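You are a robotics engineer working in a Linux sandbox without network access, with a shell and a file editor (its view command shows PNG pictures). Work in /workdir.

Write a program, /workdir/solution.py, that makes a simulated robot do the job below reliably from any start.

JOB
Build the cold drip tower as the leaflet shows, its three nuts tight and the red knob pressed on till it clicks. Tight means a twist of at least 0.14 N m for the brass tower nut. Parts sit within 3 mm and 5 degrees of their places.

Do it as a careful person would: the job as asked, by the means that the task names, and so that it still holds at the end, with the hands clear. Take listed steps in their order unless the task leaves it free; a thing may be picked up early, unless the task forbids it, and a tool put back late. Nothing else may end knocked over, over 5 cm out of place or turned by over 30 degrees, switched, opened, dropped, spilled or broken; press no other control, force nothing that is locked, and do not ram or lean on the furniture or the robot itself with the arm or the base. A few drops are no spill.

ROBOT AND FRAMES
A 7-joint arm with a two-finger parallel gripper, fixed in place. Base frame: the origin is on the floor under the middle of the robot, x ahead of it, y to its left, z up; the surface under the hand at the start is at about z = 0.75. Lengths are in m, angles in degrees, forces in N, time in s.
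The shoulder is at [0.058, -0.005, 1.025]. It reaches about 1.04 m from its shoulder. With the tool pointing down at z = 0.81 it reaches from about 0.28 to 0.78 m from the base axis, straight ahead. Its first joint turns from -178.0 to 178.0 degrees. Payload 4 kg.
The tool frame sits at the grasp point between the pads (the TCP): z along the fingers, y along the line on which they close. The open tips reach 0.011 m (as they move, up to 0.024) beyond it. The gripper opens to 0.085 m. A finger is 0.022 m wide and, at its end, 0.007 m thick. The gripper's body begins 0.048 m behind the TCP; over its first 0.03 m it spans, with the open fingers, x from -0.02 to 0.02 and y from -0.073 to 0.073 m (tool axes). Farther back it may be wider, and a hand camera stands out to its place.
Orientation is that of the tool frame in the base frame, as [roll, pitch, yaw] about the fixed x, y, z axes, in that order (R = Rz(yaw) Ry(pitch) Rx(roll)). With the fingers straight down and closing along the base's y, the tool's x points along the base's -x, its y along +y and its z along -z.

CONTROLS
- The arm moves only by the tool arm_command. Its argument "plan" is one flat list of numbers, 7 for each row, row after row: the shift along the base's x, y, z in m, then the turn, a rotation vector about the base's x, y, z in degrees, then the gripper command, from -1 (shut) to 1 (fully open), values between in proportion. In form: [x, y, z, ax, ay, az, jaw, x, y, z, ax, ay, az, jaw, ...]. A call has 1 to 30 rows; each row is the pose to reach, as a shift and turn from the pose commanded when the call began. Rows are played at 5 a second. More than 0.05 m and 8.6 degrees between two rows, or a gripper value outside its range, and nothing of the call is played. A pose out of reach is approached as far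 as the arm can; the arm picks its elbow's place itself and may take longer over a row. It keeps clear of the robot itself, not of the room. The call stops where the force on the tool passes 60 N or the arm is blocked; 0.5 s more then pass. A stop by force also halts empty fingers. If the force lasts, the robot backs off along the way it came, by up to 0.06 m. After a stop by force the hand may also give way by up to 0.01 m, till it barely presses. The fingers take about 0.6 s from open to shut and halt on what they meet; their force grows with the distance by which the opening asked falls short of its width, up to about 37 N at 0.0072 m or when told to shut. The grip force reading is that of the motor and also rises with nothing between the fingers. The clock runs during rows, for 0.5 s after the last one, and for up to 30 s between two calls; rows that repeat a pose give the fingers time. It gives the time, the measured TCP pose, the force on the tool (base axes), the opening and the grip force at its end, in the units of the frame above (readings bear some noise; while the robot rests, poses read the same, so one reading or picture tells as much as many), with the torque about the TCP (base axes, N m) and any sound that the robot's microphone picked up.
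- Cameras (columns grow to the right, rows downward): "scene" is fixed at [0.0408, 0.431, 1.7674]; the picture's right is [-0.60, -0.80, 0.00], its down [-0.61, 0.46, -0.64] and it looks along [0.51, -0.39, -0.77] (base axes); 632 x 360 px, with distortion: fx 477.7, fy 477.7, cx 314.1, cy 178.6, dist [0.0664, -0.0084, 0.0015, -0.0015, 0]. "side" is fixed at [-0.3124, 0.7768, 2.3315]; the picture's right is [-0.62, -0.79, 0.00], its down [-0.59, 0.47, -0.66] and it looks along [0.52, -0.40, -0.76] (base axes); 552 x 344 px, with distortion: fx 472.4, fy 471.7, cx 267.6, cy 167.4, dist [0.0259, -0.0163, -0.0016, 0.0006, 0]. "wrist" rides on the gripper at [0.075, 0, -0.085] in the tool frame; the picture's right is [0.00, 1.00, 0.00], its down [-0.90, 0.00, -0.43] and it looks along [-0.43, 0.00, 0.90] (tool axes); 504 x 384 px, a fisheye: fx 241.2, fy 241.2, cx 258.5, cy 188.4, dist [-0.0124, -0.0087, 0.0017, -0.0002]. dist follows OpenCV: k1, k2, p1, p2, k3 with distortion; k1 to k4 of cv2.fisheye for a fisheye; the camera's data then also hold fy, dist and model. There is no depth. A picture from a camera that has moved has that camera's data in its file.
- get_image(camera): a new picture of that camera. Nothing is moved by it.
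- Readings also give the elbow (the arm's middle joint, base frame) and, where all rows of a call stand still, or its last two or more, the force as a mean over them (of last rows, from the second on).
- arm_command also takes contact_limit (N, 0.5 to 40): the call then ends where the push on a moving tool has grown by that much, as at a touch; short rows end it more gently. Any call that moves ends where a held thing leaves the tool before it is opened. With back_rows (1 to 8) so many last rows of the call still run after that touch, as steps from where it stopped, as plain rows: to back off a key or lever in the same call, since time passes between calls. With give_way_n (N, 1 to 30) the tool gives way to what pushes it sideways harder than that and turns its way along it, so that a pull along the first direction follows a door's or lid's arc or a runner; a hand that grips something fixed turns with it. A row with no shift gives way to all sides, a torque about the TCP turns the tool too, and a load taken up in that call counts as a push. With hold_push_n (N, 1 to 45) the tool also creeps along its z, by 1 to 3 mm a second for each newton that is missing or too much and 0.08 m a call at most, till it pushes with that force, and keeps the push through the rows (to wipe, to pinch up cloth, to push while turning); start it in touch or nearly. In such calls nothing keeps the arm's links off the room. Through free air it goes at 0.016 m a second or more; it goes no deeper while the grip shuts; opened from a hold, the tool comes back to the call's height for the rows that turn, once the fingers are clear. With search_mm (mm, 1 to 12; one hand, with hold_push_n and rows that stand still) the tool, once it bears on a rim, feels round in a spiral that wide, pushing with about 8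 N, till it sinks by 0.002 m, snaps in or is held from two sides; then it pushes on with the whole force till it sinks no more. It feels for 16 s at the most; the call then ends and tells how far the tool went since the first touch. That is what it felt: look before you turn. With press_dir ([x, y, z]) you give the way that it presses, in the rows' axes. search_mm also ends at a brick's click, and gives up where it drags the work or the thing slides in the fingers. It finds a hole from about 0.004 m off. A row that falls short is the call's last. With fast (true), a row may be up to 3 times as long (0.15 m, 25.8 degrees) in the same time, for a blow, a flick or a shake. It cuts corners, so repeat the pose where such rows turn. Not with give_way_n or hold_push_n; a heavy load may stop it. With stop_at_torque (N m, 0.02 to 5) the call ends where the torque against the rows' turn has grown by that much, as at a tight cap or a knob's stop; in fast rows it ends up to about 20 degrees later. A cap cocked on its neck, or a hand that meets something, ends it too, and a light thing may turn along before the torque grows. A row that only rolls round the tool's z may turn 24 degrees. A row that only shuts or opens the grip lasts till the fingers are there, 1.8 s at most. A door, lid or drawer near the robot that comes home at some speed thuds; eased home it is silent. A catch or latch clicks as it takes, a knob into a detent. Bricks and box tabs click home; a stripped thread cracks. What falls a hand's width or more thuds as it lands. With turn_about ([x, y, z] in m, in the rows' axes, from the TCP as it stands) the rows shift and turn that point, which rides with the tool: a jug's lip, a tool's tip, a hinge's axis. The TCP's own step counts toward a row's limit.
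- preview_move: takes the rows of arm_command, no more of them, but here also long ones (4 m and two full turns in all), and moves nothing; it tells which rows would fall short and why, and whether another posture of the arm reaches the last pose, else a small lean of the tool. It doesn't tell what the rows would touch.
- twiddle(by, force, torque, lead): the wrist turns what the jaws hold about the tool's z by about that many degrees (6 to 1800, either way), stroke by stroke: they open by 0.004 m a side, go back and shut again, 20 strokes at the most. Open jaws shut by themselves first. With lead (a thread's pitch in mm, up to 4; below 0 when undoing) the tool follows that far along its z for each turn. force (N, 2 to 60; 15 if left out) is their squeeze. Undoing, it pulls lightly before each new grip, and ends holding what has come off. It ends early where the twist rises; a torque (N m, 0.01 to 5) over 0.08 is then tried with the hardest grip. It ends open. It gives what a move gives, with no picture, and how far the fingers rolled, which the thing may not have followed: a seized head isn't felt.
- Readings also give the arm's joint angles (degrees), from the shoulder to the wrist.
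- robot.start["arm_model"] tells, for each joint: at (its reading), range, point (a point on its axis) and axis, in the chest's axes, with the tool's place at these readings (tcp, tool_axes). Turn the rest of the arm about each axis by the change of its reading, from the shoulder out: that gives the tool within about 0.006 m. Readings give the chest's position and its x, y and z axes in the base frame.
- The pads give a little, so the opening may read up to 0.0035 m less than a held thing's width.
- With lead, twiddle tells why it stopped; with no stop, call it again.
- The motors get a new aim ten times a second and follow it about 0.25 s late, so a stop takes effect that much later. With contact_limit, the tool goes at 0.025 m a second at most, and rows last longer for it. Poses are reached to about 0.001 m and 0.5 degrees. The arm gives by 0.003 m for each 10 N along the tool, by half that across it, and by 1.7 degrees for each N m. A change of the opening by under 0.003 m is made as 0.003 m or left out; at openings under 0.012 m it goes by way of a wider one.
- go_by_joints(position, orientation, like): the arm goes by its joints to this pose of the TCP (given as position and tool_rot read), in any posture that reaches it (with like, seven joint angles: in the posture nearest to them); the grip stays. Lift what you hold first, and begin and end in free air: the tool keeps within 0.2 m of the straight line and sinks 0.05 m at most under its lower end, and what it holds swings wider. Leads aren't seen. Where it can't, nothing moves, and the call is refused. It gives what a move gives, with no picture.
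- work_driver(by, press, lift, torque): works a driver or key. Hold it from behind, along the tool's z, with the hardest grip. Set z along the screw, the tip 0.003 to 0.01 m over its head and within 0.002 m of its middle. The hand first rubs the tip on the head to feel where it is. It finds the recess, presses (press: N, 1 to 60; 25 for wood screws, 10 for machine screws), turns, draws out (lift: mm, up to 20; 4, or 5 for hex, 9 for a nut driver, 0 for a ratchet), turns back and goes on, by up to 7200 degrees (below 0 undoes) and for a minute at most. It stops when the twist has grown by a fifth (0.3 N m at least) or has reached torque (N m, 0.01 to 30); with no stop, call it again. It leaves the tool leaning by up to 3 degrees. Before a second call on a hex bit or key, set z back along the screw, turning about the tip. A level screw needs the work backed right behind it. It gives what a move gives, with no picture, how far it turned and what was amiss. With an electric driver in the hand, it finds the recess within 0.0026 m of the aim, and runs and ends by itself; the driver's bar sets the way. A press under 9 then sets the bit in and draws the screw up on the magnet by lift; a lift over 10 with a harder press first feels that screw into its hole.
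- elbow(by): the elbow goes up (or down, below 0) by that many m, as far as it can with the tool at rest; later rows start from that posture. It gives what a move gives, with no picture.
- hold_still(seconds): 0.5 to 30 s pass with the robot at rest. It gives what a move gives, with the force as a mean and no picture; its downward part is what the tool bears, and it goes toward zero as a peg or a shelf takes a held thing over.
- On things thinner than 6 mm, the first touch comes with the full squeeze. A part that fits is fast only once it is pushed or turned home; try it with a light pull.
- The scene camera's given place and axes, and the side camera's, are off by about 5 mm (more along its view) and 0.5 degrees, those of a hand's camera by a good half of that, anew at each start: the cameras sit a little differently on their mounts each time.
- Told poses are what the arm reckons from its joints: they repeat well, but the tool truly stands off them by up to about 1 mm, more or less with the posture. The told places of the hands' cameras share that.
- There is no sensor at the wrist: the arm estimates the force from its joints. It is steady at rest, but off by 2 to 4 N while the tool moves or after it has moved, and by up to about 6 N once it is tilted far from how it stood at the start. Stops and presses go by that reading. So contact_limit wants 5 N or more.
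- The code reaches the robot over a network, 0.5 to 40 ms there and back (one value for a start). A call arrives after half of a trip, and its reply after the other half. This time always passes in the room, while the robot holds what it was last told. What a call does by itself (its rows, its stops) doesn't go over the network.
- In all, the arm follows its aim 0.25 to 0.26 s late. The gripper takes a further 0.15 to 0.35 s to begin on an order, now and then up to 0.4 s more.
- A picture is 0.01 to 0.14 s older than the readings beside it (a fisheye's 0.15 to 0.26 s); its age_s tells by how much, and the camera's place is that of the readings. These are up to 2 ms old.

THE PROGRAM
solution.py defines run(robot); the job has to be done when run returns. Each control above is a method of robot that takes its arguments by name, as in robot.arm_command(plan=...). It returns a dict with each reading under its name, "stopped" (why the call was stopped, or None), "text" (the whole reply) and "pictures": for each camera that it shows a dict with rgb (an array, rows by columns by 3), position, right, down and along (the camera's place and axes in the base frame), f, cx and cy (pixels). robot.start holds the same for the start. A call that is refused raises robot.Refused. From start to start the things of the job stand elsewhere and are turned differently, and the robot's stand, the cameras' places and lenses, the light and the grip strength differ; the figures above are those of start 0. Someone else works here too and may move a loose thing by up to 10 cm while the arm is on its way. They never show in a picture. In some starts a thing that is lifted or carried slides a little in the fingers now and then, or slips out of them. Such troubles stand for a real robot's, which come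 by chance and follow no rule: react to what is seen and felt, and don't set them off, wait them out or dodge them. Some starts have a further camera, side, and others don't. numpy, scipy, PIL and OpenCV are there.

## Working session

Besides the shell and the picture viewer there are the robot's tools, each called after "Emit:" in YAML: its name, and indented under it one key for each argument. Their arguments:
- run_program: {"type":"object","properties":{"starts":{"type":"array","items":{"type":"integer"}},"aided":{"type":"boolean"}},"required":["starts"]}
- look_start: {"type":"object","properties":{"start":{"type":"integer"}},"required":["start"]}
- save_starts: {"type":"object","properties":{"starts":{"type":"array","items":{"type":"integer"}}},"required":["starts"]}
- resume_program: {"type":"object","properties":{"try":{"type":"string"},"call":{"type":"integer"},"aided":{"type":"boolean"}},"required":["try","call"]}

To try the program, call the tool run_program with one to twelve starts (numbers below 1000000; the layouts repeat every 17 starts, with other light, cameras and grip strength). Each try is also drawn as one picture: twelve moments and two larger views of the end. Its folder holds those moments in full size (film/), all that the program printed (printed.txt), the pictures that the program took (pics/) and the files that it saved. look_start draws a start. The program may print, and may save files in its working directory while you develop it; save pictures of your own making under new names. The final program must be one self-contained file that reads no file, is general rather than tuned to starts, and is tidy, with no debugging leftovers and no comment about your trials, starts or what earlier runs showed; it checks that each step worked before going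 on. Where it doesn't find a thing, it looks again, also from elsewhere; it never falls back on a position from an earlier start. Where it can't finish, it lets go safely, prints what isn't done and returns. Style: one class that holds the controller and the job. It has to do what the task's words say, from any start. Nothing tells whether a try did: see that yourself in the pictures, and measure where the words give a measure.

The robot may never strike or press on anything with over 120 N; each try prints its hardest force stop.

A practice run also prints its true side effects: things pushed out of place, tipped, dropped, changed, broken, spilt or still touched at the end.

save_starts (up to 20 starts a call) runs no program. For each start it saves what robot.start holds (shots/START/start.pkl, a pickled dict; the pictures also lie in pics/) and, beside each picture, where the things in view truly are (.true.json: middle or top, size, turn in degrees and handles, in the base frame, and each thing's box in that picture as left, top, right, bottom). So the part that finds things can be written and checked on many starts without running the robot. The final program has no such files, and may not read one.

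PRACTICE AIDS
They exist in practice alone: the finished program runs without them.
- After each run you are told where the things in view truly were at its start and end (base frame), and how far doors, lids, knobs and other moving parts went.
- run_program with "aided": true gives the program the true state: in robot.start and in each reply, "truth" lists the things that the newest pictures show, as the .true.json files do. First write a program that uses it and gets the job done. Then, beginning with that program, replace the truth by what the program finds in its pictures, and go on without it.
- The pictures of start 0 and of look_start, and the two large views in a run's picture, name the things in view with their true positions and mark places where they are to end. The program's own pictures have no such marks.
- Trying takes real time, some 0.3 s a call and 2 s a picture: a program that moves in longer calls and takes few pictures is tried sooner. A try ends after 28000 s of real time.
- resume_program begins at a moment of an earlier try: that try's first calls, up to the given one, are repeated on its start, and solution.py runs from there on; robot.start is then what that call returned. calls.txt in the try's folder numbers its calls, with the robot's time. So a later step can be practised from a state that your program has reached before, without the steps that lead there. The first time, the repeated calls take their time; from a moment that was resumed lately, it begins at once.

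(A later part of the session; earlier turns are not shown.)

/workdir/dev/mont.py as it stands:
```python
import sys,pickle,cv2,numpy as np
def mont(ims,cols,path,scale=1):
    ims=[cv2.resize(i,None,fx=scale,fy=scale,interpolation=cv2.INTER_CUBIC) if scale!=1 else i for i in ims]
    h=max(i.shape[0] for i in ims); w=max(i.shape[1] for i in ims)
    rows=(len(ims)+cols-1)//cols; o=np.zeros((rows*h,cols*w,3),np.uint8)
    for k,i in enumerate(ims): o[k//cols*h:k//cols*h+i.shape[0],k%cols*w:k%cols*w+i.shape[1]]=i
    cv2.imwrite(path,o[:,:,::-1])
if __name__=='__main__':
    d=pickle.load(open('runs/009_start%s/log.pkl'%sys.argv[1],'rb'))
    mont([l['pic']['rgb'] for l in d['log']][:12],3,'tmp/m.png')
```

View /workdir/tmp/knob.png

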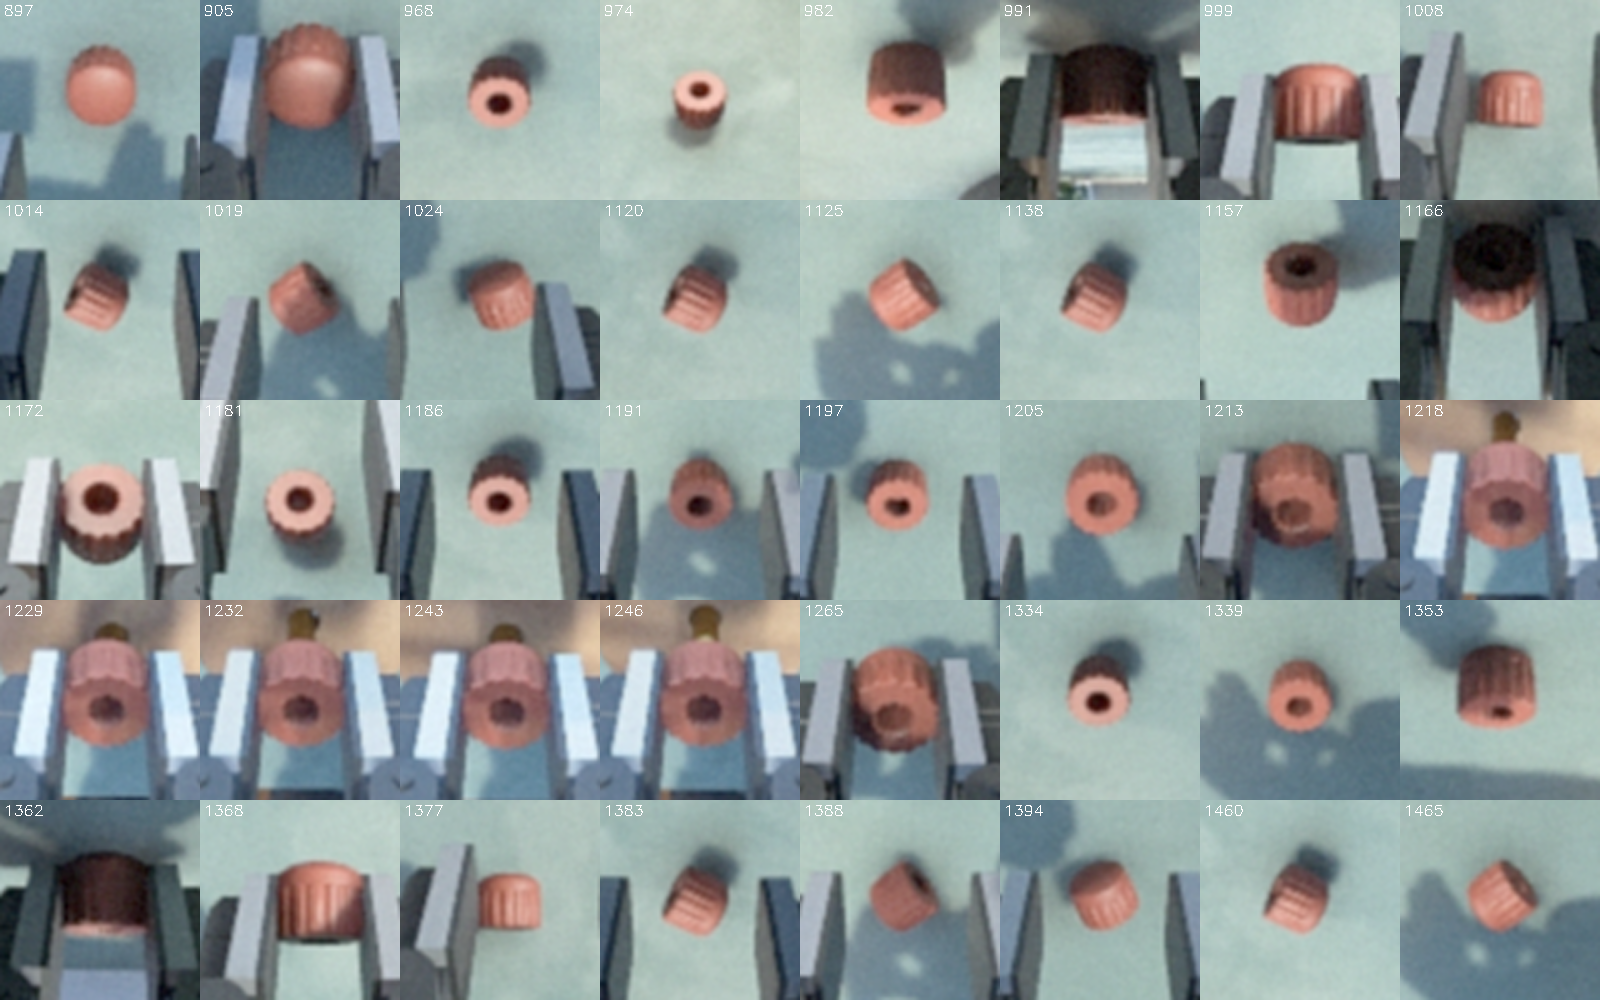

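```bash
cd /workdir && sed -n 1,148p src/30_eye.py; sed -n 182,272p src/30_eye.py; cat src/05_picture.py; ls -t dev | head -20
```

```text
    # ------------------------------------------------------------------ seeing

    def look(self):
        """A wrist picture with its camera; its mask is 0 on the hand, 1 on its load and 2 elsewhere."""
        self.rest()
        picture = self.robot.get_image(camera="wrist")["pictures"]["wrist"]
        view = remounted(Record(
            image=cv2.GaussianBlur(np.asarray(picture["rgb"], np.float32), (0, 0), 0.6), R=axes_of(picture),
            eye=np.array(picture["position"]), f=np.array([picture["f"], picture["fy"]]),
            centre=np.array([picture["cx"], picture["cy"]]), dist=list(picture["dist"])), self.mount)
        view.mask = np.zeros(view.image.shape[:2], np.uint8)
        cv2.circle(view.mask, view.centre.astype(int).tolist(), int(1.02 * view.f[0]), 2, -1)
        for value, spheres in ((1, self.load_shape()), (0, hand_shape(self.width))):
            rays = spheres[:, :3] @ self.R.T + self.p - view.eye
            ahead = rays @ view.R[:, 2] > 0.02
            sizes = spheres[:, 3] / np.linalg.norm(rays, axis=1) * view.f[0] + 3
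            for pixel, size in zip(project(view, view.eye + rays)[ahead], sizes[ahead]):
                cv2.circle(view.mask, pixel.round().astype(int).tolist(), int(size), value, -1)
        view.mask[:3] = 0
        view.field = edge_field(view.image, view.mask > 0)
        return view

    def overview(self):
        """The picture of the fixed camera, in logarithms."""
        picture = self.robot.get_image(camera="scene")["pictures"]["scene"]
        return np.float16(np.log(cv2.GaussianBlur(np.asarray(picture["rgb"], np.float32), (0, 0), 0.8) + 12))

    def in_sight(self, view, points, pixels, group):
        """Which points of a group are hidden neither by the hand nor by anything opaque."""
        if group[0] is self.held:
            return lookup(view.mask, pixels[None], cv2.INTER_NEAREST)[0] > 0
        columns = self.columns([thing for thing in self.things if thing.kind.glass or tilt_of(thing) > 3])
        rays, offsets = (view.eye - points)[:, None], columns[:, :2] - points[:, None, :2]
        below_top = np.minimum((columns[:, 3] - 2.5 * MM - points[:, 2:]) / np.maximum(rays[..., 2], MM), 1)
        nearest = np.minimum(np.maximum((offsets * rays[..., :2]).sum(2) / (span(rays) ** 2 + 1e-9), 0), below_top)
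        hidden = (below_top > 0) & (span(offsets - nearest[..., None] * rays[..., :2]) < columns[:, 2] - 1.5 * MM)
        return (lookup(view.mask, pixels[None], cv2.INTER_NEAREST)[0] == 2) & ~hidden.any(1)

    def outline_of(self, group):
        return turned(self.traced, self.held.R) if group[0] is self.held else joint_outline(group)

    def agreement(self, group, views, motions=np.zeros((1, 6))):
        """How well the group's outline, after each motion, runs along edges in the views: 1 at best."""
        outline, total, count = self.outline_of(group), np.zeros(len(motions)), np.zeros(len(motions))
        for view in views:
            points, pixels, _, facing = trace(view, outline, group[0].p[None], np.eye(3)[None])
            seen = facing[0] & self.in_sight(view, points[0], pixels[0], group) | (np.abs(motions[:, 3:]).max() > 30)
            for batch in np.array_split(np.arange(len(motions)), len(motions) // 100 + 1) if seen.any() else ():
                poses = group[0].p + motions[batch, :3], turn(motions[batch, 3:])
                _, pixels, normals, facing = trace(view, outline[seen], *poses)
                facing &= lookup(view.mask, pixels, cv2.INTER_NEAREST) > (group[0] is not self.held)
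                (cos, sin), (u, v) = np.moveaxis(lookup(view.field, pixels), 2, 0), np.moveaxis(normals, 2, 0)
                total[batch] += (facing * (cos * (u * u - v * v) + sin * 2 * u * v)).sum(1)
                count[batch] += facing.sum(1)
        return total / (count + 6)

    def search(self, group, views, *ranges):
        """Moves the group to the best place on a grid; each range is a largest motion and a number of steps."""
        shares = np.array(list(itertools.product(*[np.arange(-steps, steps + 1) / steps for _, steps in ranges])))
        motions = shares @ np.array([motion for motion, _ in ranges])
        merit = self.agreement(group, views, motions) - 0.02 * np.linalg.norm(shares, axis=1)
        displace(group, motions[merit.argmax()])

    def fit(self, groups, views, freedom, reaches=(2.5, 1.5, 1.25), calibrate=False):
        """Moves each group till its outline lies on the edges in the views; can also move the camera's mount.

        The rows of freedom are the motions that a group may have, each as large as is likely."""
        n, probes = len(freedom), np.vstack([np.zeros(6), freedom / 100])
        moved = np.zeros(n * len(groups) + 6)
        for reach in reaches:
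            slopes, gaps, weights = [np.zeros((0, len(moved)))], [[]], [[]]
            for (i, group), view in itertools.product(enumerate(groups), views):
                poses = group[0].p + probes[:, :3], turn(probes[:, 3:])
                points, pixels, normals, facing = trace(view, self.outline_of(group), *poses)
                seen = facing[0] & self.in_sight(view, points[0], pixels[0], group)
                if not seen.any():
                    continue
                points, pixels, normals = points[0, seen], pixels[:, seen], normals[0, seen]
                slope = np.zeros((len(points), len(moved)))
                slope[:, n * i:n * i + n] = 100 * ((pixels[1:] - pixels[0]) * normals).sum(2).T
                for k, change in enumerate(MOUNT_DOUBT / 100 if calibrate else ()):
                    slope[:, k - 6] = 100 * ((project(remounted(view, change), points) - pixels[0]) * normals).sum(1)
                gap, weight = nearest_edges(view, pixels[0], normals, reach)
                slopes.append(slope), gaps.append(gap), weights.append(weight)
            J, gap, weight, step = np.vstack(slopes), np.hstack(gaps), np.hstack(weights), 0 * moved
            for _ in range(6):
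                trusted = J.T * weight / (1 + ((gap - J @ step) / (0.3 * reach)) ** 2)
                step = np.linalg.solve(trusted @ J + np.eye(len(moved)), trusted @ gap - moved)
            moved += step
            for i, group in enumerate(groups):
                displace(group, step[n * i:n * i + n] @ freedom)
            if calibrate:
                self.mount = self.mount + step[-6:] @ MOUNT_DOUBT
                views[:] = [remounted(view, step[-6:] @ MOUNT_DOUBT) for view in views]

    def from_above(self, views, z):
        """Each view redrawn on the map at this height: the map's window, the picture, and where it is valid."""
        for view in views:
            column, row = ((view.eye - MAP[0, 0])[:2] / CELL).astype(int)
            half = int(1.35 * (view.eye[2] - z) / CELL)
            window = np.s_[max(row - half, 0):row + half, max(column - half, 0):column + half]
            pixels = np.vstack([np.float32(project(view, rows + UP * z)) for rows in np.array_split(MAP[window], 12)])
            mask = cv2.erode(lookup(view.mask, pixels, cv2.INTER_NEAREST), np.ones((3, 3)))
            slant = span(MAP[window] - view.eye) / (view.eye[2] - z)
            yield window, lookup(view.image, pixels), np.float32((mask == 2) * np.clip(1.4 - slant, 0, 1))

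    def edges_at(self, views, z):
        """The edges that the views would show on the map if all lay at this height."""
        sums = np.zeros((*MAP.shape[:2], 3), np.float32)
        for window, image, weight in self.from_above(views, z):
            sums[window] += np.dstack([edge_field(image, weight > 0) * weight[..., None], weight])
        return np.float16(sums[..., :2] / (sums[..., 2:] + 0.3))

    def ring_map(self, kind, views, levels, foot):
        """For each cell of the map, how well the kind's circles would run along edges if it stood there this high."""
        maps = []
        for radius, height in kind.rings:
            step = round((foot + height) / (3 * MM))
            if step not in levels:
                levels[step] = self.edges_at(views, step * 3 * MM)
            maps.append(match_ring(levels[step], radius))
        return np.mean(maps, 0)

    def peaks(self, likely, count, apart):
        """The cells at which a map is highest, each some way off the others."""
        for _ in range(count):
            cell = np.unravel_index(likely.argmax(), likely.shape)
            self.paint(likely, [(*MAP[cell][:2], 0, 0)], apart, -1)
            yield cell

    def tint(self, thing, views):
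        """Brightness, redness and yellowness of a thing's face, as logarithms against the table round it."""
        face = thing.p + thing.kind.face[:, :3] @ thing.R.T
        rings = [at_height(thing.p, TABLE) + (thing.kind.radius + margin) * level(np.arange(0, 360, 10))
                 for margin in (0.012, 0.06)]
        tints = []
        for view in views:
            shades = []
            for points, enough in zip((face, *rings), (0.5, 0.5, 0.15)):
                pixels = project(view, points)
                seen = self.in_sight(view, points, pixels, [thing])
                if seen.mean() > enough and (shades or points is face):
                    shades.append(np.median(np.log(lookup(view.image, pixels[None])[0, seen] + 12) @ OPPONENTS, 0))
            if len(shades) > 1 and span(thing.p - view.eye) < view.eye[2] - TABLE:
                tints.append(shades[0] - shades[1])
        without_glare = sorted(tints, key=lambda tint: tint[0])[:len(tints) // 2 + 1]
        return np.median(without_glare, 0) if tints else np.zeros(3)

    def merit(self, thing, views):
        """How much a thing looks like its kind, by its edges and its tint; a stray need only show enough of its hue."""
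        kind, merit = thing.kind, self.agreement([thing], views)[0] - self.distrust(thing)
        if kind.tint is None:
            return merit
        tint, hue = self.tint(thing, views), np.array(kind.tint[1:])
        if thing.stray:
            return merit - 0.4 * np.clip((0.6 * hue - tint[1:]) @ hue / max(hue @ hue, 0.09), 0, 1)
        return merit - 1.5 * np.maximum(np.abs(tint - kind.tint) - kind.tint_spread, 0).sum()

    @staticmethod
    def nearest(views, spot, count=8):
        return sorted(views, key=lambda view: span(view.eye - spot))[:count]

    def fitted(self, part, spot, views):
        """A part of this kind, fitted to the nearest views of a spot on the table."""
        thing = thing_at(part, at_height(spot, part.stands_at))
        near = self.nearest(views, spot)
        if part.three_armed:
            self.search([thing], near, ([0, 0, 0, 0, 0, 60], 60))
        self.fit([[thing]], near, ON_TABLE)
        thing.merit = self.merit(thing, near)
        return thing

    def distrust(self, thing):
        """What counts against a find: that the hand has come there in vain, or that it is far off the part's way."""
        in_vain = sum(decoy.kind is thing.kind and span(decoy.p - thing.p) < 0.015 for decoy in self.decoys)
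        origins = [first.p for first in self.first.things if first.kind is thing.kind] if self.first else []
        distance = span(np.array([self.base.p, *origins]) - thing.p).min() if origins else 0
        return 0.15 * in_vain + 0.6 * max(distance - 0.35, 0)

    def find(self, parts, views, where):
        """Adds as many parts of these kinds as are missing and show, from the places where their rings stand out."""
        found, levels = [], {}
        for part in filter(self.missing, parts):
            likely = self.ring_map(part, views, levels, part.stands_at) * where
            self.paint(likely, self.columns(), 0.7 * part.solids[0, 2], -1)
            cells = self.peaks(likely, sum(other.count for other in parts) + 7, max(part.radius, 0.02))
            found += [self.fitted(part, MAP[cell], views) for cell in cells]
        for thing in sorted(found, key=lambda thing: -thing.merit):
            columns = self.columns()
            apart = np.all(span(columns[:, :2] - thing.p[:2]) > columns[:, 2] + 0.5 * thing.kind.solids[0, 2])
            if apart and thing.merit > thing.kind.least_merit and self.missing(thing.kind):
                self.things.append(thing)

    def align(self, group, views, reach=5 * MM):
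        """Fits a group that stands within this reach of where it was; tells how well it fits."""
        steps = 5 if reach <= 5 * MM else int(reach / 1.5 / MM)
        ranges = [([reach, 0, 0, 0, 0, 0], steps), ([0, reach, 0, 0, 0, 0], steps)]
        if group[0].kind.three_armed:
            ranges.append(([0, 0, 0, 0, 0, 0.6 * reach / MM], steps // 2))
        self.search(group, views, *ranges)
        self.fit([group], views, ON_TABLE)
        return self.agreement(group, views)[0]

    def note_grip(self):
        self.grip = Record(p=(self.p - self.held.p) @ self.held.R, R=self.held.R.T @ self.R, cost=0)

    def trace_load(self, view):
        """Notes the edges of the part that has just been gripped, exactly where they show."""
        part = self.held
        outline = joint_outline([part])
        points, pixels, normals, facing = (v[0] for v in trace(view, outline, part.p[None], np.eye(3)[None]))
        gap, weight = nearest_edges(view, pixels, normals, 1.5)
        side = 0.1 * MM * unit(np.cross(outline[:, 3:6], points - view.eye))
        points = points + side * (gap / ((project(view, points + side) - pixels) * normals).sum(1))[:, None]
        clear = facing & (weight > 0.3) & self.in_sight(view, points, pixels, [part])
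        self.traced = np.hstack([(points - part.p) @ part.R, outline[:, 3:6] @ part.R, 0 * outline[:, 6:]])[clear]

    def find_in_hand(self, view):
        """Measures how the held part sits in the fingers, where it may have slid or turned."""
        part, (x, y, z) = self.held, self.R.T
        pads = self.p + z * (tip_reach(self.width) - part.kind.grip_depth / 2)

        def swing(axis, degrees):
            return np.r_[np.cross(axis * np.radians(degrees), part.p - pads), axis * degrees]

        across, down = np.r_[np.cross(y, part.R[:, 2]) * MM, 0, 0, 0], np.r_[-part.R[:, 2] * MM, 0, 0, 0]
        yaws = range(-8, 9) if part.kind.three_armed else [0]
        slips = np.array(list(itertools.product(np.arange(-1, 13, 0.5), yaws)))
        motions = np.vstack([slips @ [down, swing(UP, 1)], np.outer(np.arange(-2.5, 2.6, 0.25), across)])
        merit = self.agreement([part], [view], motions)
        if merit.max() > merit[:len(slips)][np.abs(slips).max(1) <= 1].max() + 0.065:
            displace([part], motions[merit.argmax()])
        freedom = [0.3 * across, 0.5 * down, np.r_[0.2 * MM * y, 0, 0, 0], swing(y, 0.5)]
        freedom += [swing(UP, 1), swing(x, 0.3)] * part.kind.three_armed
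        self.fit([[part]], [view], np.array(freedom))
        self.note_grip()

def axes_of(picture):
    return Rotation.from_matrix(np.array([picture[key] for key in ("right", "down", "along")]).T).as_matrix()


def remounted(view, mount):
    """The same view from a camera that is shifted and turned by this much, in its own axes."""
    return Record(**{**vars(view), "eye": view.eye + view.R @ mount[:3], "R": view.R @ turn(mount[3:])})


def project(view, points):
    x, y, z = np.moveaxis((points - view.eye) @ view.R, -1, 0)
    off_axis = np.hypot(x, y) + 1e-12
    angle = np.minimum(np.arctan2(off_axis, z), 1.5)
    scale = angle * np.polyval([*view.dist[::-1], 1], angle ** 2) / off_axis
    return np.stack([x * scale, y * scale], -1) * view.f + view.centre


def lookup(image, pixels, method=cv2.INTER_LINEAR):
    """Values of an image at a two-dimensional array of pixel places; zero outside it."""
    return cv2.remap(image, pixels.astype(np.float32), None, method)


def edge_field(image, clear):
    """Cosine and sine of twice the edge normal's angle, fading to zero where there is no edge."""
    dx, dy = cv2.Scharr(image, -1, 1, 0) / 32, cv2.Scharr(image, -1, 0, 1) / 32
    xx, yy, xy = (dx * dx).sum(2), (dy * dy).sum(2), (dx * dy).sum(2)
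    grain = np.median((xx + yy)[clear]) if clear.any() else 0
    return np.dstack([xx - yy, 2 * xy]) * (clear / (xx + yy + 4 * grain + 3))[..., None].astype(np.float32)


def nearest_edges(view, pixels, normals, reach):
    """How far along its normal each pixel is from a marked edge, and whether there is one in reach."""
    steps = np.arange(-reach - 1.25, reach + 1.3, 0.25)
    profile = lookup(view.image, pixels[:, None] + steps[:, None] * normals[:, None], cv2.INTER_CUBIC)
    slope = np.linalg.norm(profile[:, 6:] - profile[:, :-6], axis=2)
    before, here, after, steps = slope[:, :-2], slope[:, 1:-1], slope[:, 2:], steps[4:-4]
    merit = np.where((here >= before) & (here > after), np.sqrt(here) * np.exp(-(steps / reach) ** 2), 0)
    best = np.arange(len(pixels)), merit.argmax(1)
    fraction = (before - after)[best] / np.minimum(before - 2 * here + after, -1e-6)[best] / 2
    return steps[best[1]] + 0.25 * fraction, np.where(merit[best] > 0, np.clip(here[best] / 12 - 0.4, 0, 1), 0)


def trace(view, outline, p, R):
    """For a stack of poses: an outline's points, their pixels and normals, and which face the camera."""
    points, along, facing = (outline[:, i:i + 3] @ np.swapaxes(R, 1, 2) for i in (0, 3, 6))
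    points, girth = points + p[:, None], outline[:, 9:]
    side = np.cross(along, view.eye - points)
    ratio = np.minimum(np.abs(girth) / np.linalg.norm(side, axis=2, keepdims=True), 1)
    points = points + np.abs(girth) * ratio * np.cross(unit(side), along) + girth * np.sqrt(1 - ratio ** 2) * unit(side)
    pixels = project(view, points)
    normals = unit(project(view, points + 0.1 * MM * along) - pixels)[..., ::-1] * [1, -1]
    return points, pixels, normals, ((facing * unit(view.eye - points)).sum(2) > -0.02) & (ratio[..., 0] < 0.6)


def circle(radius, z, centre=(0, 0), angles=None, solid=False):
    """Outline rows (point, tangent, facing, girth) of a level circle; sizes in mm.

    A circle low on a solid part shows only on the side that faces the camera."""
    if angles is None:
        angles = np.linspace(0, 360, int(np.clip(2.4 * radius, 14, 60)), endpoint=False)
    out = level(np.asarray(angles, float))
    return np.hstack([(radius * out + (*centre, z)) * MM, np.cross(UP, out), out * solid, 0 * out[:, :1]])


def border(corners, z, solid=False):
    """Outline rows along the sides of a level polygon whose corners run anticlockwise; sizes in mm."""
    corners = np.array([(*corner, z) for corner in corners]) * MM
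    return np.array([(*point, *unit(end - start), *np.cross(unit(end - start), UP) * solid, 0)
                     for start, end in zip(corners, np.roll(corners, -1, 0))
                     for point in np.linspace(start, end, int(span(end - start) / 0.003))[2:-2]])


def wall(radius, low, high, centre=(0, 0), spacing=6):
    """Outline rows of the two flanks of an upright cylinder; sizes in mm."""
    heights = np.linspace(low, high, int((high - low) / spacing) + 2)
    return np.array([(*centre, z, *UP / MM, 0, 0, 0, girth) for z in heights for girth in (-radius, radius)]) * MM


def faced(outline, way):
    """An outline that shows only from a part's top (1) or foot (-1), or from that side as well."""
    return outline + np.r_[np.zeros(6), way * UP, 0]


def drum(radius, low, high):
    """The outline of a cylinder as it shows from any side: its flanks, lower rim and upper rim; sizes in mm."""
    flanks = wall(radius, low + 1, high - 1, spacing=np.clip((high - low) / 25, 1.2, 3))
    return [flanks, faced(circle(radius, low, solid=True), -1), faced(circle(radius, high, solid=True), 1)]


def turned(outline, R):
    return np.hstack([outline[:, i:i + 3] @ R.T for i in (0, 3, 6)] + [outline[:, 9:]])


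def tilt_of(thing):
    """The angle by which a thing is off upright."""
    return np.degrees(np.arctan2(span(thing.R[:, 2]), thing.R[2, 2]))


def lies(thing):
    return bool(tilt_of(thing) > 35 and thing.kind.flanks)


def own_outline(thing):
    return np.vstack(thing.kind.flanks) if lies(thing) else thing.kind.outline


def joint_outline(group):
    """The outline of several things together, about the first one's foot."""
    return np.vstack([turned(own_outline(thing), thing.R) + [*thing.p - group[0].p, *[0] * 7] for thing in group])


def displace(group, motion):
    """Shifts several things together and turns them about the first one's foot."""
    pivot, R = group[0].p, turn(motion[3:])
    for thing in group:
        thing.p, thing.R = pivot + R @ (thing.p - pivot) + motion[:3], R @ thing.R


def middle_of(thing):
    return thing.p + thing.R[:, 2] * thing.kind.height / 2


def columns_of(thing):
    """A thing, standing or not, as upright cylinders (x, y, radius, top)."""
    (x, y, radius, top), slant, columns = thing.kind.solids.T, span(thing.R[:, 2]), []
    for share in np.linspace(1, 0, 1 + lies(thing) + int(slant * thing.kind.height / 0.008)):
        spots = thing.p + np.c_[x, y, top * share] @ thing.R.T
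        columns.append(np.c_[spots[:, :2], radius, spots[:, 2] + radius * slant])
    return np.vstack(columns)


def floor_of(thing):
    """The height of a thing's lowest point."""
    rims = np.vstack(thing.kind.flanks or [circle(thing.kind.radius / MM, 0)])
    return thing.p[2] + (rims[:, :3] @ thing.R[2]).min()


def spheres_of(kind):
    """A part as spheres about its foot."""
    found = []
    for x, y, radius, top in kind.solids:
        size = min(radius, 0.006)
        for z in np.linspace(size, max(top - size, size), int(top / size / 1.6) + 1):
            for ring in np.arange(radius - size, -MM, -1.6 * size):
                angles = np.linspace(0, 360, int(5 * ring / size) + 2)[1:]
                found += [(*centre, size) for centre in (x, y, z) + ring * level(angles)]
    return np.array(found)


devtail.py
t97.py
t96.py
t95.py
t94.py
t93.py
t92.py
t91.py
t90.py
t89.py
t88.py
t87.py
t86.py
t85.py
t84.py
t83.py
t82.py
t81.py
t80.py
t79.py
```

```bash
cd /workdir && ls dev | tr '\n' ' '; echo; for f in dev/t9[0-7].py; do echo "== $f"; head -12 $f | cut -c1-200; done | head -90; grep -ln "KNOB" dev/*.py | tr '\n' ' '; grep -n "readings knob" runs/*/dev.txt | cut -c1-260
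```

```text
__pycache__ ba.py brief.sh cam.py crop.py devtail.py ed.py ends.py hand.py ikchk.py kin.py lib.py mont.py odd.py ortho.py rec.py rec.sh rz.py sinks.py slides.py t1.py t10.py t11.py t12.py t13.py t14.py t15.py t16.py t17.py t18.py t19.py t2.py t20.py t21.py t22.py t23.py t24.py t25.py t26.py t27.py t28.py t29.py t3.py t30.py t31.py t32.py t33.py t34.py t35.py t36.py t37.py t38.py t39.py t4.py t40.py t41.py t42.py t43.py t5.py t50.py t51.py t52.py t53.py t54.py t55.py t56.py t57.py t58.py t59.py t6.py t60.py t61.py t62.py t63.py t64.py t65.py t66.py t67.py t68.py t7.py t70.py t71.py t72.py t73.py t74.py t75.py t76.py t77.py t78.py t79.py t8.py t80.py t81.py t82.py t83.py t84.py t85.py t86.py t87.py t88.py t89.py t9.py t90.py t91.py t92.py t93.py t94.py t95.py t96.py t97.py top.py v.py 
== dev/t90.py
from v import *
def some(r,ns):
    out={}; f=open('/workdir/runs/%s/log.pks'%r,'rb')
    while len(out)<len(ns):
        l=pickle.load(f)
        if l['n'] in ns: out[l['n']]=l
    return out
ims=[]
for r,n in (('048_start10',74),('048_start54',83),('048_start102',68),('048_start64',94),('043_start64',86)):
    l=some(r,[n])[n]; b,v=at(l); t=[t for t in b.things if t.kind is AMBER][0]; ims.append(zoom(b,v,t,300,margin=2))
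for r in ('043_start10','043_start54','043_start104','041_start64','040_start102'):
    f=open('/workdir/runs/%s/log.pks'%r,'rb')
== dev/t91.py
from v import *
def some(r,ns):
    out={}; f=open('/workdir/runs/%s/log.pks'%r,'rb')
    while len(out)<len(ns):
        l=pickle.load(f)
        if l['n'] in ns: out[l['n']]=l
    return out
def judge(tag,ls,kind=AMBER):
    b,v=at(ls[0]); views=[v]+[see(b,l) for l in ls[1:]]
    for t in [t for t in b.things if t.kind is kind]: b.forget(t)
    b.rods=ROD_CIRCLE*level(THIRDS); task=[t for t in STEPS if t.kind is kind][0]; goal=b.seat_of(task)
    out=[tag,len(views)]
== dev/t92.py
from v import *
r=sys.argv[1]; f=open('/workdir/runs/%s/log.pks'%r,'rb'); last=None; prev=None
try:
  while True:
    l=pickle.load(f); l.pop('pic')
    b=[t for t in l['truth'] if t['name']=='tower base']
    if b:
        c=np.array(b[0]['centre']); s=[(t['name'][:6],t['centre'][2],t['tilt']) for t in l['truth'] if t['name'] in('ring shelf','amber grounds glass') and np.hypot(*(t['centre']-c)[:2])<.04]
        if last is None or np.abs(c-last[0]).max()>.0015 or abs(b[0]['yaw']-last[1])>1.5:
            print(l['n'],l['clock'],l['tag'],c,b[0]['yaw'],s,'| last seen #',last and last[2],'| tcp',l['position'],np.round(l['q']),'prev',prev and (prev['position'],np.round(prev['q'])))
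        last=(c,b[0]['yaw'],l['n'])
    prev=l
== dev/t93.py
from v import *
def some(r,ns):
    out={}; f=open('/workdir/runs/%s/log.pks'%r,'rb')
    while len(out)<len(ns):
        l=pickle.load(f)
        if l['n'] in ns: out[l['n']]=l
    return out
ls=some('049_start10',range(99,105))
for n,l in ls.items(): print(n,l['clock'],l['position'],l['tool_rot'],l['q'],l['opening'],[(t['centre'],t['yaw']) for t in l['truth'] if t['name']=='tower base'])
pickle.dump(ls,open('/workdir/tmp/hit.pkl','wb'))
== dev/t94.py
from v import *
ls=pickle.load(open('/workdir/tmp/hit.pkl','rb'))
b,v=at(ls[102]); b.room=b.room*0+1
goal=np.radians(ls[103]['q']); sp,co=b.load_shape(),b.columns()
print('start gap',b.clearance(b.q[None],sp,co),'goal gap',b.clearance(goal[None],sp,co))
best=(-1,None)
for i,route in enumerate(b.routes(goal)):
    m=b.route_margin(route,sp,co)
    if m>best[0]: best=(m,route); print(i,round(m*1e3,1))
    if m>=0: break
path=b.filled_in(best[1],.08); tcp,R=b.forward(path)[:2]
for q,p,r,g,a in zip(path,tcp,R,b.clearance(path,sp,co),b.agility(path)): print(np.degrees(q).round(),(p*1e3).round(),r[:,2].round(2),round(g*1e3,1),round(a,3))
== dev/t95.py
from v import *
ls=pickle.load(open('/workdir/tmp/hit.pkl','rb'))
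b,v=at(ls[102]); b.room=b.room*0+1
goal=np.radians(ls[103]['q']); sp,co=b.load_shape(),b.columns()
for k in (29,159):
    route=list(b.routes(goal))[k]
    path = b.filled_in(route, 0.01); tcp, R = b.forward(path)[:2]
    pace = np.maximum(np.linalg.norm(np.diff(tcp, axis=0), axis=1) / 0.035, np.linalg.norm(turn_between(R[:-1], R[1:]), axis=1) / 6)
    rows = np.append(np.flatnonzero(np.diff(np.cumsum(pace) // 1)), len(path) - 1)
    q=b.q[None]; print(len(rows))
    for i in rows:
        q=b.inverse(tcp[[i]],R[[i]],q)[0]; e=b.forward(np.array([q[0],path[i]]))[2][:,3]
== dev/t96.py
import glob,re,numpy as np
rows=[]
for f in sorted(glob.glob('/workdir/runs/0[34]*/dev.txt')):
    r=f.split('/')[-2]
    try: C=[l.split() for l in open(f.replace('dev.txt','calls.txt')) if l[0].isdigit()]
    except Exception: continue
    G=[(float(b[1]),float(b[1])-float(a[1])) for a,b in zip(C,C[1:]) if b[3]=='go_by_joints']
    for l in open(f):
        m=re.match(r'\s*(\d+)\s+by joints True \[(.*)\]',l)
        if m:
            d=np.abs(np.array(m[2].split(),float)); g=[x for x in G if abs(x[0]-int(m[1]))<=.6]
            if g: rows.append((d.max(),g[0][1],r,m[1],m[2]))
== dev/t97.py
dev/t16.py dev/t20.py dev/t43.py dev/t50.py dev/t51.py dev/t60.py dev/t61.py dev/t62.py runs/032_start2/dev.txt:104: 734       readings knob 0s | 0.50 t0 h0 [ 372. -426.  757.] | 0.77 t90 h-63 [ 372. -425.  760.] | 0.57 t180 h-0 [ 373. -427.  757.]
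runs/032_start2/dev.txt:152:1013       readings knob 0s | 0.83 t0 h0 [ 355. -364.  757.] | 0.56 t90 h-151 [ 356. -363.  760.] | 0.75 t180 h0 [ 355. -364.  757.]
runs/032_start2/dev.txt:193:1272       readings knob 0s | 0.83 t0 h0 [ 355. -364.  757.] | 0.53 t90 h19 [ 353. -364.  760.] | 0.74 t180 h0 [ 355. -364.  757.]
runs/032_start2/dev.txt:231:1525       readings knob 0s | 0.84 t0 h0 [ 355. -364.  757.] | 0.55 t90 h50 [ 355. -364.  760.] | 0.75 t180 h0 [ 355. -364.  757.]
runs/033_start1/dev.txt:104: 782       readings knob 0s | -0.21 t0 h0 [ 354. -261.  757.] | -0.20 t180 h-0 [ 354. -262.  757.]
runs/033_start1/dev.txt:110: 866       readings knob 1s
runs/033_start1/dev.txt:115: 894       readings knob 0s | -0.19 t0 h0 [ 136. -403.  757.] | -0.18 t90 h129 [ 138. -404.  760.] | -0.21 t180 h0 [ 128. -407.  757.]
runs/033_start1/dev.txt:118: 917       readings knob 1s
runs/033_start1/dev.txt:122: 944       readings knob 1s | 0.34 t0 h0 [539. -59. 767.] | 0.27 t90 h-69 [541. -62. 770.] | 0.07 t180 h0 [539. -58. 767.]
runs/033_start1/dev.txt:299:2280       readings knob 1s
runs/033_start1/dev.txt:305:2312       readings knob 0s | -0.22 t0 h0 [ 162. -830.  757.] | -0.20 t90 h140 [ 230. -838.  760.] | -0.19 t180 h0 [ 148. -779.  757.]
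runs/033_start1/dev.txt:311:2341       readings knob 1s | -0.18 t0 h0 [506. -55. 757.] | -0.00 t90 h-49 [520. -32. 760.] | -0.24 t180 h-0 [506. -55. 757.]
runs/033_start1/dev.txt:315:2358       readings knob 0s | -0.11 t0 h0 [ 206. -902.  757.] | -0.09 t90 h140 [ 204. -900.  760.] | -0.03 t180 h-0 [ 204. -900.  757.]
runs/033_start1/dev.txt:321:2383       readings knob 0s | 0.02 t0 h0 [ 147. -519.  757.] | -0.12 t90 h171 [ 105. -495.  760.] | -0.05 t180 h-0 [ 146. -519.  757.]
runs/033_start3/dev.txt:157:1160       readings knob 0s | 0.81 t0 h0 [ -55. -448.  757.] | 0.48 t90 h-20 [ -56. -448.  760.] | 0.62 t180 h0 [ -55. -448.  757.]
runs/033_start3/dev.txt:201:1433       readings knob 0s | 0.81 t0 h0 [ -55. -448.  757.] | 0.46 t90 h-21 [ -56. -448.  760.] | 0.62 t180 h0 [ -55. -448.  757.]
runs/033_start3/dev.txt:254:1674       readings knob 0s | 0.81 t0 h0 [ -55. -448.  757.] | 0.45 t90 h-9 [ -57. -448.  760.] | 0.62 t180 h0 [ -55. -449.  757.]
runs/033_start3/dev.txt:306:1913       readings knob 0s | 0.79 t0 h0 [ -55. -448.  757.] | 0.43 t90 h-22 [ -55. -448.  760.] | 0.60 t180 h0 [ -55. -449.  757.]
runs/033_start3/dev.txt:373:2302       readings knob 0s | 0.82 t0 h0 [ -55. -449.  757.] | 0.45 t90 h-12 [ -56. -448.  760.] | 0.63 t180 h0 [ -55. -449.  757.]
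runs/033_start3/dev.txt:418:2545       readings knob 0s | 0.81 t0 h0 [ -55. -448.  757.] | 0.46 t90 h-19 [ -55. -448.  760.] | 0.60 t180 h0 [ -55. -449.  757.]
runs/033_start3/dev.txt:486:2863       readings knob 0s | 0.82 t0 h0 [ -55. -448.  757.] | 0.45 t90 h-20 [ -56. -448.  760.] | 0.62 t180 h0 [ -55. -448.  757.]
runs/033_start3/dev.txt:540:3144       readings knob 0s | 0.82 t0 h0 [ -55. -449.  757.] | 0.47 t90 h-20 [ -56. -448.  760.] | 0.62 t180 h0 [ -55. -449.  757.]
runs/033_start3/dev.txt:586:3490       readings knob 0s | 0.80 t0 h0 [ -55. -448.  757.] | 0.45 t90 h-10 [ -56. -448.  760.] | 0.63 t180 h0 [ -55. -448.  757.]
runs/033_start5/dev.txt:82: 563       readings knob 0s | 0.57 t0 h0 [ 170. -213.  757.] | 0.61 t90 h-17 [ 169. -213.  760.] | 0.43 t180 h-0 [ 170. -213.  757.]
runs/033_start5/dev.txt:121: 751       readings knob 0s | 0.81 t0 h0 [ 124. -416.  757.] | 0.41 t90 h12 [ 122. -416.  760.] | 0.65 t180 h0 [ 124. -416.  757.]
runs/033_start5/dev.txt:162: 984       readings knob 0s | 0.78 t0 h0 [ 124. -416.  757.] | 0.44 t90 h21 [ 123. -416.  760.] | 0.60 t180 h0 [ 124. -416.  757.]
runs/033_start5/dev.txt:238:1165       readings knob 0s | 0.78 t0 h0 [ 124. -416.  757.] | 0.45 t90 h10 [ 123. -416.  760.] | 0.59 t180 h0 [ 124. -416.  757.]
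runs/033_start5/dev.txt:402:1422       readings knob 0s | 0.79 t0 h0 [ 124. -416.  757.] | 0.45 t90 h9 [ 124. -416.  760.] | 0.61 t180 h0 [ 124. -416.  757.]
runs/033_start5/dev.txt:586:1710       readings knob 0s | 0.78 t0 h0 [ 124. -416.  757.] | 0.43 t90 h22 [ 123. -416.  760.] | 0.59 t180 h0 [ 124. -416.  757.]
runs/033_start8/dev.txt:92: 624       readings knob 0s | 0.65 t0 h0 [472. -42. 757.] | 0.41 t90 h-140 [471. -42. 760.] | 0.64 t180 h-0 [472. -42. 757.]
runs/033_start8/dev.txt:121: 821       readings knob 0s | 0.65 t0 h0 [472. -42. 757.] | 0.27 t90 h-160 [469. -44. 760.] | 0.62 t180 h-0 [472. -42. 757.]
runs/033_start8/dev.txt:163:1076       readings knob 0s | 0.65 t0 h0 [471. -42. 757.] | 0.34 t90 h-179 [469. -42. 760.] | 0.64 t180 h0 [471. -42. 757.]
runs/033_start8/dev.txt:200:1319       readings knob 0s | 0.66 t0 h0 [472. -42. 757.] | 0.28 t90 h-162 [468. -44. 760.] | 0.64 t180 h-0 [472. -42. 757.]
runs/033_start8/dev.txt:252:1627       readings knob 0s | 0.66 t0 h0 [471. -42. 757.] | 0.40 t90 h-139 [472. -41. 760.] | 0.64 t180 h0 [471. -42. 757.]
runs/033_start8/dev.txt:304:1922       readings knob 0s | 0.65 t0 h0 [472. -41. 757.] | 0.43 t90 h-140 [471. -42. 760.] | 0.62 t180 h-0 [472. -41. 757.]
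runs/033_start8/dev.txt:360:2235       readings knob 0s | 0.64 t0 h0 [471. -42. 757.] | 0.41 t90 h-138 [472. -42. 760.] | 0.63 t180 h-0 [471. -42. 757.]
runs/033_start8/dev.txt:404:2612       readings knob 0s | 0.65 t0 h0 [471. -42. 757.] | 0.42 t90 h-139 [471. -42. 760.] | 0.63 t180 h-0 [471. -42. 757.]
runs/034_start4/dev.txt:360:1530       readings knob 0s | 0.59 t0 h0 [ 420. -635.  757.] | 0.78 t90 h152 [ 418. -634.  760.] | 0.37 t180 h-0 [ 418. -634.  757.]
runs/034_start4/dev.txt:433:1816       readings knob 0s | 0.73 t0 h0 [ 300. -529.  757.] | 0.43 t90 h141 [ 302. -531.  760.] | 0.71 t180 h-0 [ 301. -529.  757.]
runs/034_start4/dev.txt:495:2067       readings knob 0s | 0.69 t0 h0 [ 299. -529.  757.] | 0.44 t90 h140 [ 302. -532.  760.] | 0.71 t180 h-0 [ 300. -530.  757.]
runs/034_start4/dev.txt:521:2193       readings knob 0s | 0.51 t0 h0 [ 313. -488.  757.] | 0.69 t90 h-118 [ 312. -490.  760.] | 0.30 t180 h0 [ 314. -488.  757.]
runs/035_start1/dev.txt:90: 620       readings knob 0s | -0.12 t0 h0 [ 245. -444.  757.] | -0.05 t90 h60 [ 201. -516.  760.] | -0.08 t180 h-0 [ 201. -514.  757.]
runs/035_start1/dev.txt:95: 647       readings knob 1s | -0.21 t0 h0 [ 214. -483.  757.] | -0.08 t90 h-71 [ 176. -532.  760.] | 0.07 t71 h-74 [ 176. -533.  761.]
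runs/035_start1/dev.txt:99: 674       readings knob 1s | -0.17 t0 h0 [ 217. -476.  757.] | -0.08 t90 h-59 [ 183. -529.  760.] | -0.07 t70 h-69 [ 182. -529.  764.]
runs/035_start1/dev.txt:103: 702       readings knob 1s
runs/035_start1/dev.txt:107: 729       readings knob 0s | -0.20 t0 h0 [ 110. -457.  757.] | -0.33 t80 h-76 [  44. -448.  761.]
runs/035_start1/dev.txt:109: 751       readings knob 1s | -0.03 t90 h-91 [ 167. -533.  760.] | 0.05 t77 h-79 [ 172. -532.  762.]
runs/035_start1/dev.txt:173:1143       readings knob 1s
runs/035_start1/dev.txt:177:1171       readings knob 1s | -0.08 t90 h-21 [515. -21. 770.]
runs/035_start1/dev.txt:181:1200       readings knob 1s | 0.18 t90 h78 [486.  -8. 770.]
runs/035_start1/dev.txt:185:1228       readings knob 1s | 0.19 t90 h79 [486.  -8. 770.] | 0.10 t87 h81 [486.  -9. 768.]
runs/035_start1/dev.txt:187:1272       readings knob 0s | -0.21 t0 h0 [  89. -731.  757.] | -0.21 t90 h140 [ 102. -718.  760.] | -0.10 t180 h-0 [ 110. -725.  757.]
runs/035_start1/dev.txt:192:1305       readings knob 0s | -0.05 t90 h-80 [  68. -507.  760.] | -0.07 t81 h-86 [  67. -507.  765.]
runs/035_start1/dev.txt:230:1526       readings knob 1s
runs/035_start1/dev.txt:234:1553       readings knob 0s | -0.09 t90 h-151 [547. -46. 760.]
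runs/035_start1/dev.txt:238:1580       readings knob 1s
runs/035_start1/dev.txt:242:1607       readings knob 1s
runs/035_start1/dev.txt:244:1629       readings knob 0s | -0.06 t0 h0 [480.   6. 757.] | 0.07 t90 h-88 [480.   9. 760.] | 0.03 t180 h0 [502.  16. 757.] | -0.15 t177 h-41 [501.  16. 757.]
runs/035_start1/dev.txt:248:1663       readings knob 1s | -0.03 t90 h-79 [  67. -508.  760.] | -0.11 t86 h-75 [  70. -507.  760.]
runs/035_start7/dev.txt:213:1286       readings knob 0s | 0.43 t0 h0 [ 205. -518.  757.] | 0.60 t90 h-88 [ 204. -519.  760.] | 0.45 t180 h-0 [ 204. -519.  757.]
runs/035_start7/dev.txt:232:1350       readings knob 0s | 0.63 t0 h0 [ 168. -544.  757.] | 0.44 t90 h-172 [ 170. -544.  760.] | 0.72 t180 h-0 [ 167. -544.  757.]
runs/035_start7/dev.txt:249:1421       readings knob 0s | 0.41 t0 h0 [ 166. -549.  757.] | 0.56 t90 h51 [ 166. -549.  760.] | 0.42 t180 h-0 [ 167. -550.  757.]
runs/035_start7/dev.txt:266:1483       readings knob 0s | 0.75 t0 h0 [ 168. -543.  757.] | 0.42 t90 h-72 [ 168. -544.  760.] | 0.52 t180 h0 [ 168. -543.  757.]
runs/041_start64/dev.txt:37: 409       readings knob 0s | -0.02 t0 h0 [ 690. -152.  757.] | 0.13 t90 h108 [ 690. -155.  760.] | 0.02 t180 h-0 [ 690. -153.  757.]
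runs/041_start64/dev.txt:41: 486       readings knob 1s | -0.15 t0 h0 [ 702. -128.  757.] | -0.22 t90 h179 [ 672. -114.  760.] | -0.01 t180 h-0 [ 704. -126.  757.]
runs/041_start64/dev.txt:44: 531       readings knob 1s | -0.04 t0 h0 [ 689. -153.  757.] | 0.11 t90 h110 [ 689. -155.  760.] | -0.06 t180 h0 [ 692. -106.  757.]
runs/041_start64/dev.txt:50: 557       readings knob 1s
runs/041_start64/dev.txt:55: 613       readings knob 1s | 0.03 t0 h0 [ 685. -131.  757.] | 0.11 t90 h-154 [ 662. -165.  760.] | 0.10 t180 h0 [ 663. -166.  757.]
runs/041_start64/dev.txt:61: 656       readings knob 1s | 0.16 t0 h0 [ 649. -160.  757.] | 0.18 t90 h-161 [ 653. -167.  760.] | -0.01 t180 h0 [ 647. -124.  757.]
```

```bash
cd /workdir && cat dev/v.py; ls runs/03[2-5]*/log.pk* 2>/dev/null | tr '\n' ' '; grep -n "LOOKFOR \['knob'\]" -A1 runs/03[2-5]*/dev.txt | grep -B1 "| 0\.[4-9]" | grep LOOKFOR | awk '{print $1,$NF}' | tr '\n' ';'
```

```text
import sys,pickle,glob,os,time
sys.path.insert(0,'/workdir/dev')
from mont import mont
exec(compile(''.join(open(f).read() for f in sorted(glob.glob('/workdir/src/*.py'))).replace('"name": name,','"name": name, "pieces": outline,'),'src','exec'))
np.set_printoptions(suppress=True,linewidth=200,precision=2)
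M0=np.r_[np.array([2.29,1.63,-9.11])*1e-3,[-.24,-.06,-.08]]
START=pickle.load(open('/workdir/shots/0/start.pkl','rb'))
class Fake:
    start=START; Refused=KeyError
    def hold_still(s,**k): return s.now
    def get_image(s,**k): return {'pictures':{'wrist':s.pic}}
def builder(m=np.zeros(6)):
    b=TowerBuilder(Fake()); b.mount=np.array(m); return b
def see(b,l):
    b.robot.now={'position':l['position'],'tool_rot':l['tool_rot'],'opening':l['opening'],'joint angles':l['q']}; b.robot.pic=l['pic']; v=TowerBuilder.look(b); v.tag=l['tag']; v.rgb=l['pic']['rgb']; return v
def L(r):
    d=pickle.load(open('/workdir/runs/%s/log.pkl'%r,'rb')); return d['log'] if isinstance(d,dict) else d
SETS=['009_start%d'%i for i in range(9)]+['021_start%d'%i for i in (0,17,9,10,11,12,13,14,15,16)]
NAMES={'tower base':BASE,'wooden pillar':PILLAR,'ring shelf':SHELF,'banded carafe':CARAFE,'carafe funnel':FUNNEL,'amber grounds glass':AMBER,'steel filter':FILTER,'spreader dish':DISH,'blue water glass':BLUE,'valve needle':NEEDLE,'wooden lid':LID}
def truth(tr):
    out=[]
    for t in tr:
        if t['name'] not in NAMES: continue
        k=NAMES[t['name']]; p=np.array([*t['centre'][:2],t['foot_top_z'][0]]); yaw=t['yaw']+90
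        if k is SHELF: p=p-.0155*level(yaw)
        out.append(Record(kind=k,p=p,R=turn(UP*yaw),placed=k is BASE,stray=False))
    return out
def truth0(r):
    import json
    n=int(r.split('start')[1])%17
    d=json.load(open(glob.glob('/workdir/shots/%d/pics/*scene.true.json'%n)[0])); 
    return truth(d if isinstance(d,list) else d['things'])
def draw(b,v,things,s=3,col=(255,0,255)):
    im=cv2.resize(v.rgb,None,fx=s,fy=s,interpolation=cv2.INTER_CUBIC)
    for t in things:
        P,uv,n,f=trace(v,joint_outline([t]),t.p[None],np.eye(3)[None]); ok=f[0]&b.in_sight(v,P[0],uv[0],[t])
        for x in uv[0][ok]: cv2.circle(im,tuple(int(round(c)) for c in (x+.5)*s-.5),1,col,-1)
    return im
def zoom(b,v,t,size=330,things=None,margin=1.25):
    c=t.p+t.R[:,2]*t.kind.height*.6; uv=project(v,c); r=max(t.kind.radius,t.kind.height*.45)*margin/np.linalg.norm(c-v.eye)*241
    s=size/(2*r); A=np.array([[s,0,size/2-s*uv[0]],[0,s,size/2-s*uv[1]]]); im=cv2.warpAffine(v.rgb,A,(size,size),flags=cv2.INTER_CUBIC)
    for t in things or [t]:
        P,uv,n,f=trace(v,joint_outline([t]),t.p[None],np.eye(3)[None]); ok=f[0]&b.in_sight(v,P[0],uv[0],[t])
        for x in uv[0][ok]@A[:,:2].T+A[:,2]: cv2.circle(im,tuple(int(round(c)) for c in x),1,(255,0,255),-1)
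    return im
KN={k.name:k for k in [BASE,PILLAR,NEEDLE,RACK,*ON_THE_TABLE]}
def P(r):
    out={}; f=open('/workdir/runs/%s/log.pks'%r,'rb')
    try:
        while True: l=pickle.load(f); out[l['n']]=l
    except Exception: return out
def at(l,mount=None,state=None):
    """builder + view as they were at this logged look"""
    b=builder(l['mount'] if mount is None else mount); b.things=[Record(kind=KN[n],p=p.copy(),R=R.copy(),placed=pl,stray=False,merit=0) for n,p,R,pl,h in (state or l)['things']]
    for t,x in zip(b.things,(state or l)['things']):
        if x[4]: b.held=t; b.grip=Record(p=l['grip'][0],R=l['grip'][1],cost=0); b.traced=l.get('traced')
        if t.kind is BASE: b.base=t
        if t.kind is RACK: b.rack=t
    return b,see(b,l)
def pic(run,n,opening=.07):
    """a log-like entry from a plain run's saved wrist picture"""
    import json
    d=json.load(open('/workdir/runs/%s/pics/%03d_wrist.json'%(run,n))); d['rgb']=cv2.imread('/workdir/runs/%s/pics/%03d_wrist.png'%(run,n))[...,::-1].copy()
    d0=json.load(open('/workdir/start0/pics/000_wrist.json')); R0=Rotation.from_euler('xyz',START['tool_rot'],degrees=True).as_matrix()
    R=axes_of(d)@axes_of(d0).T@R0; p=np.array(d['position'])-R@R0.T@(np.array(d0['position'])-START['position'])
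    return dict(position=p,tool_rot=Rotation.from_matrix(R).as_euler('xyz',degrees=True),opening=opening,q=[0]*7,pic=d,tag='')
def pics(run): return [int(f.split('/')[-1].split('_')[0]) for f in sorted(glob.glob('/workdir/runs/%s/pics/*wrist.json'%run))]
runs/032_start1/log.pks runs/033_start5/dev.txt:81: #86;runs/034_start4/dev.txt:359:1518 #249;runs/034_start4/dev.txt:432:1796 #282;
```

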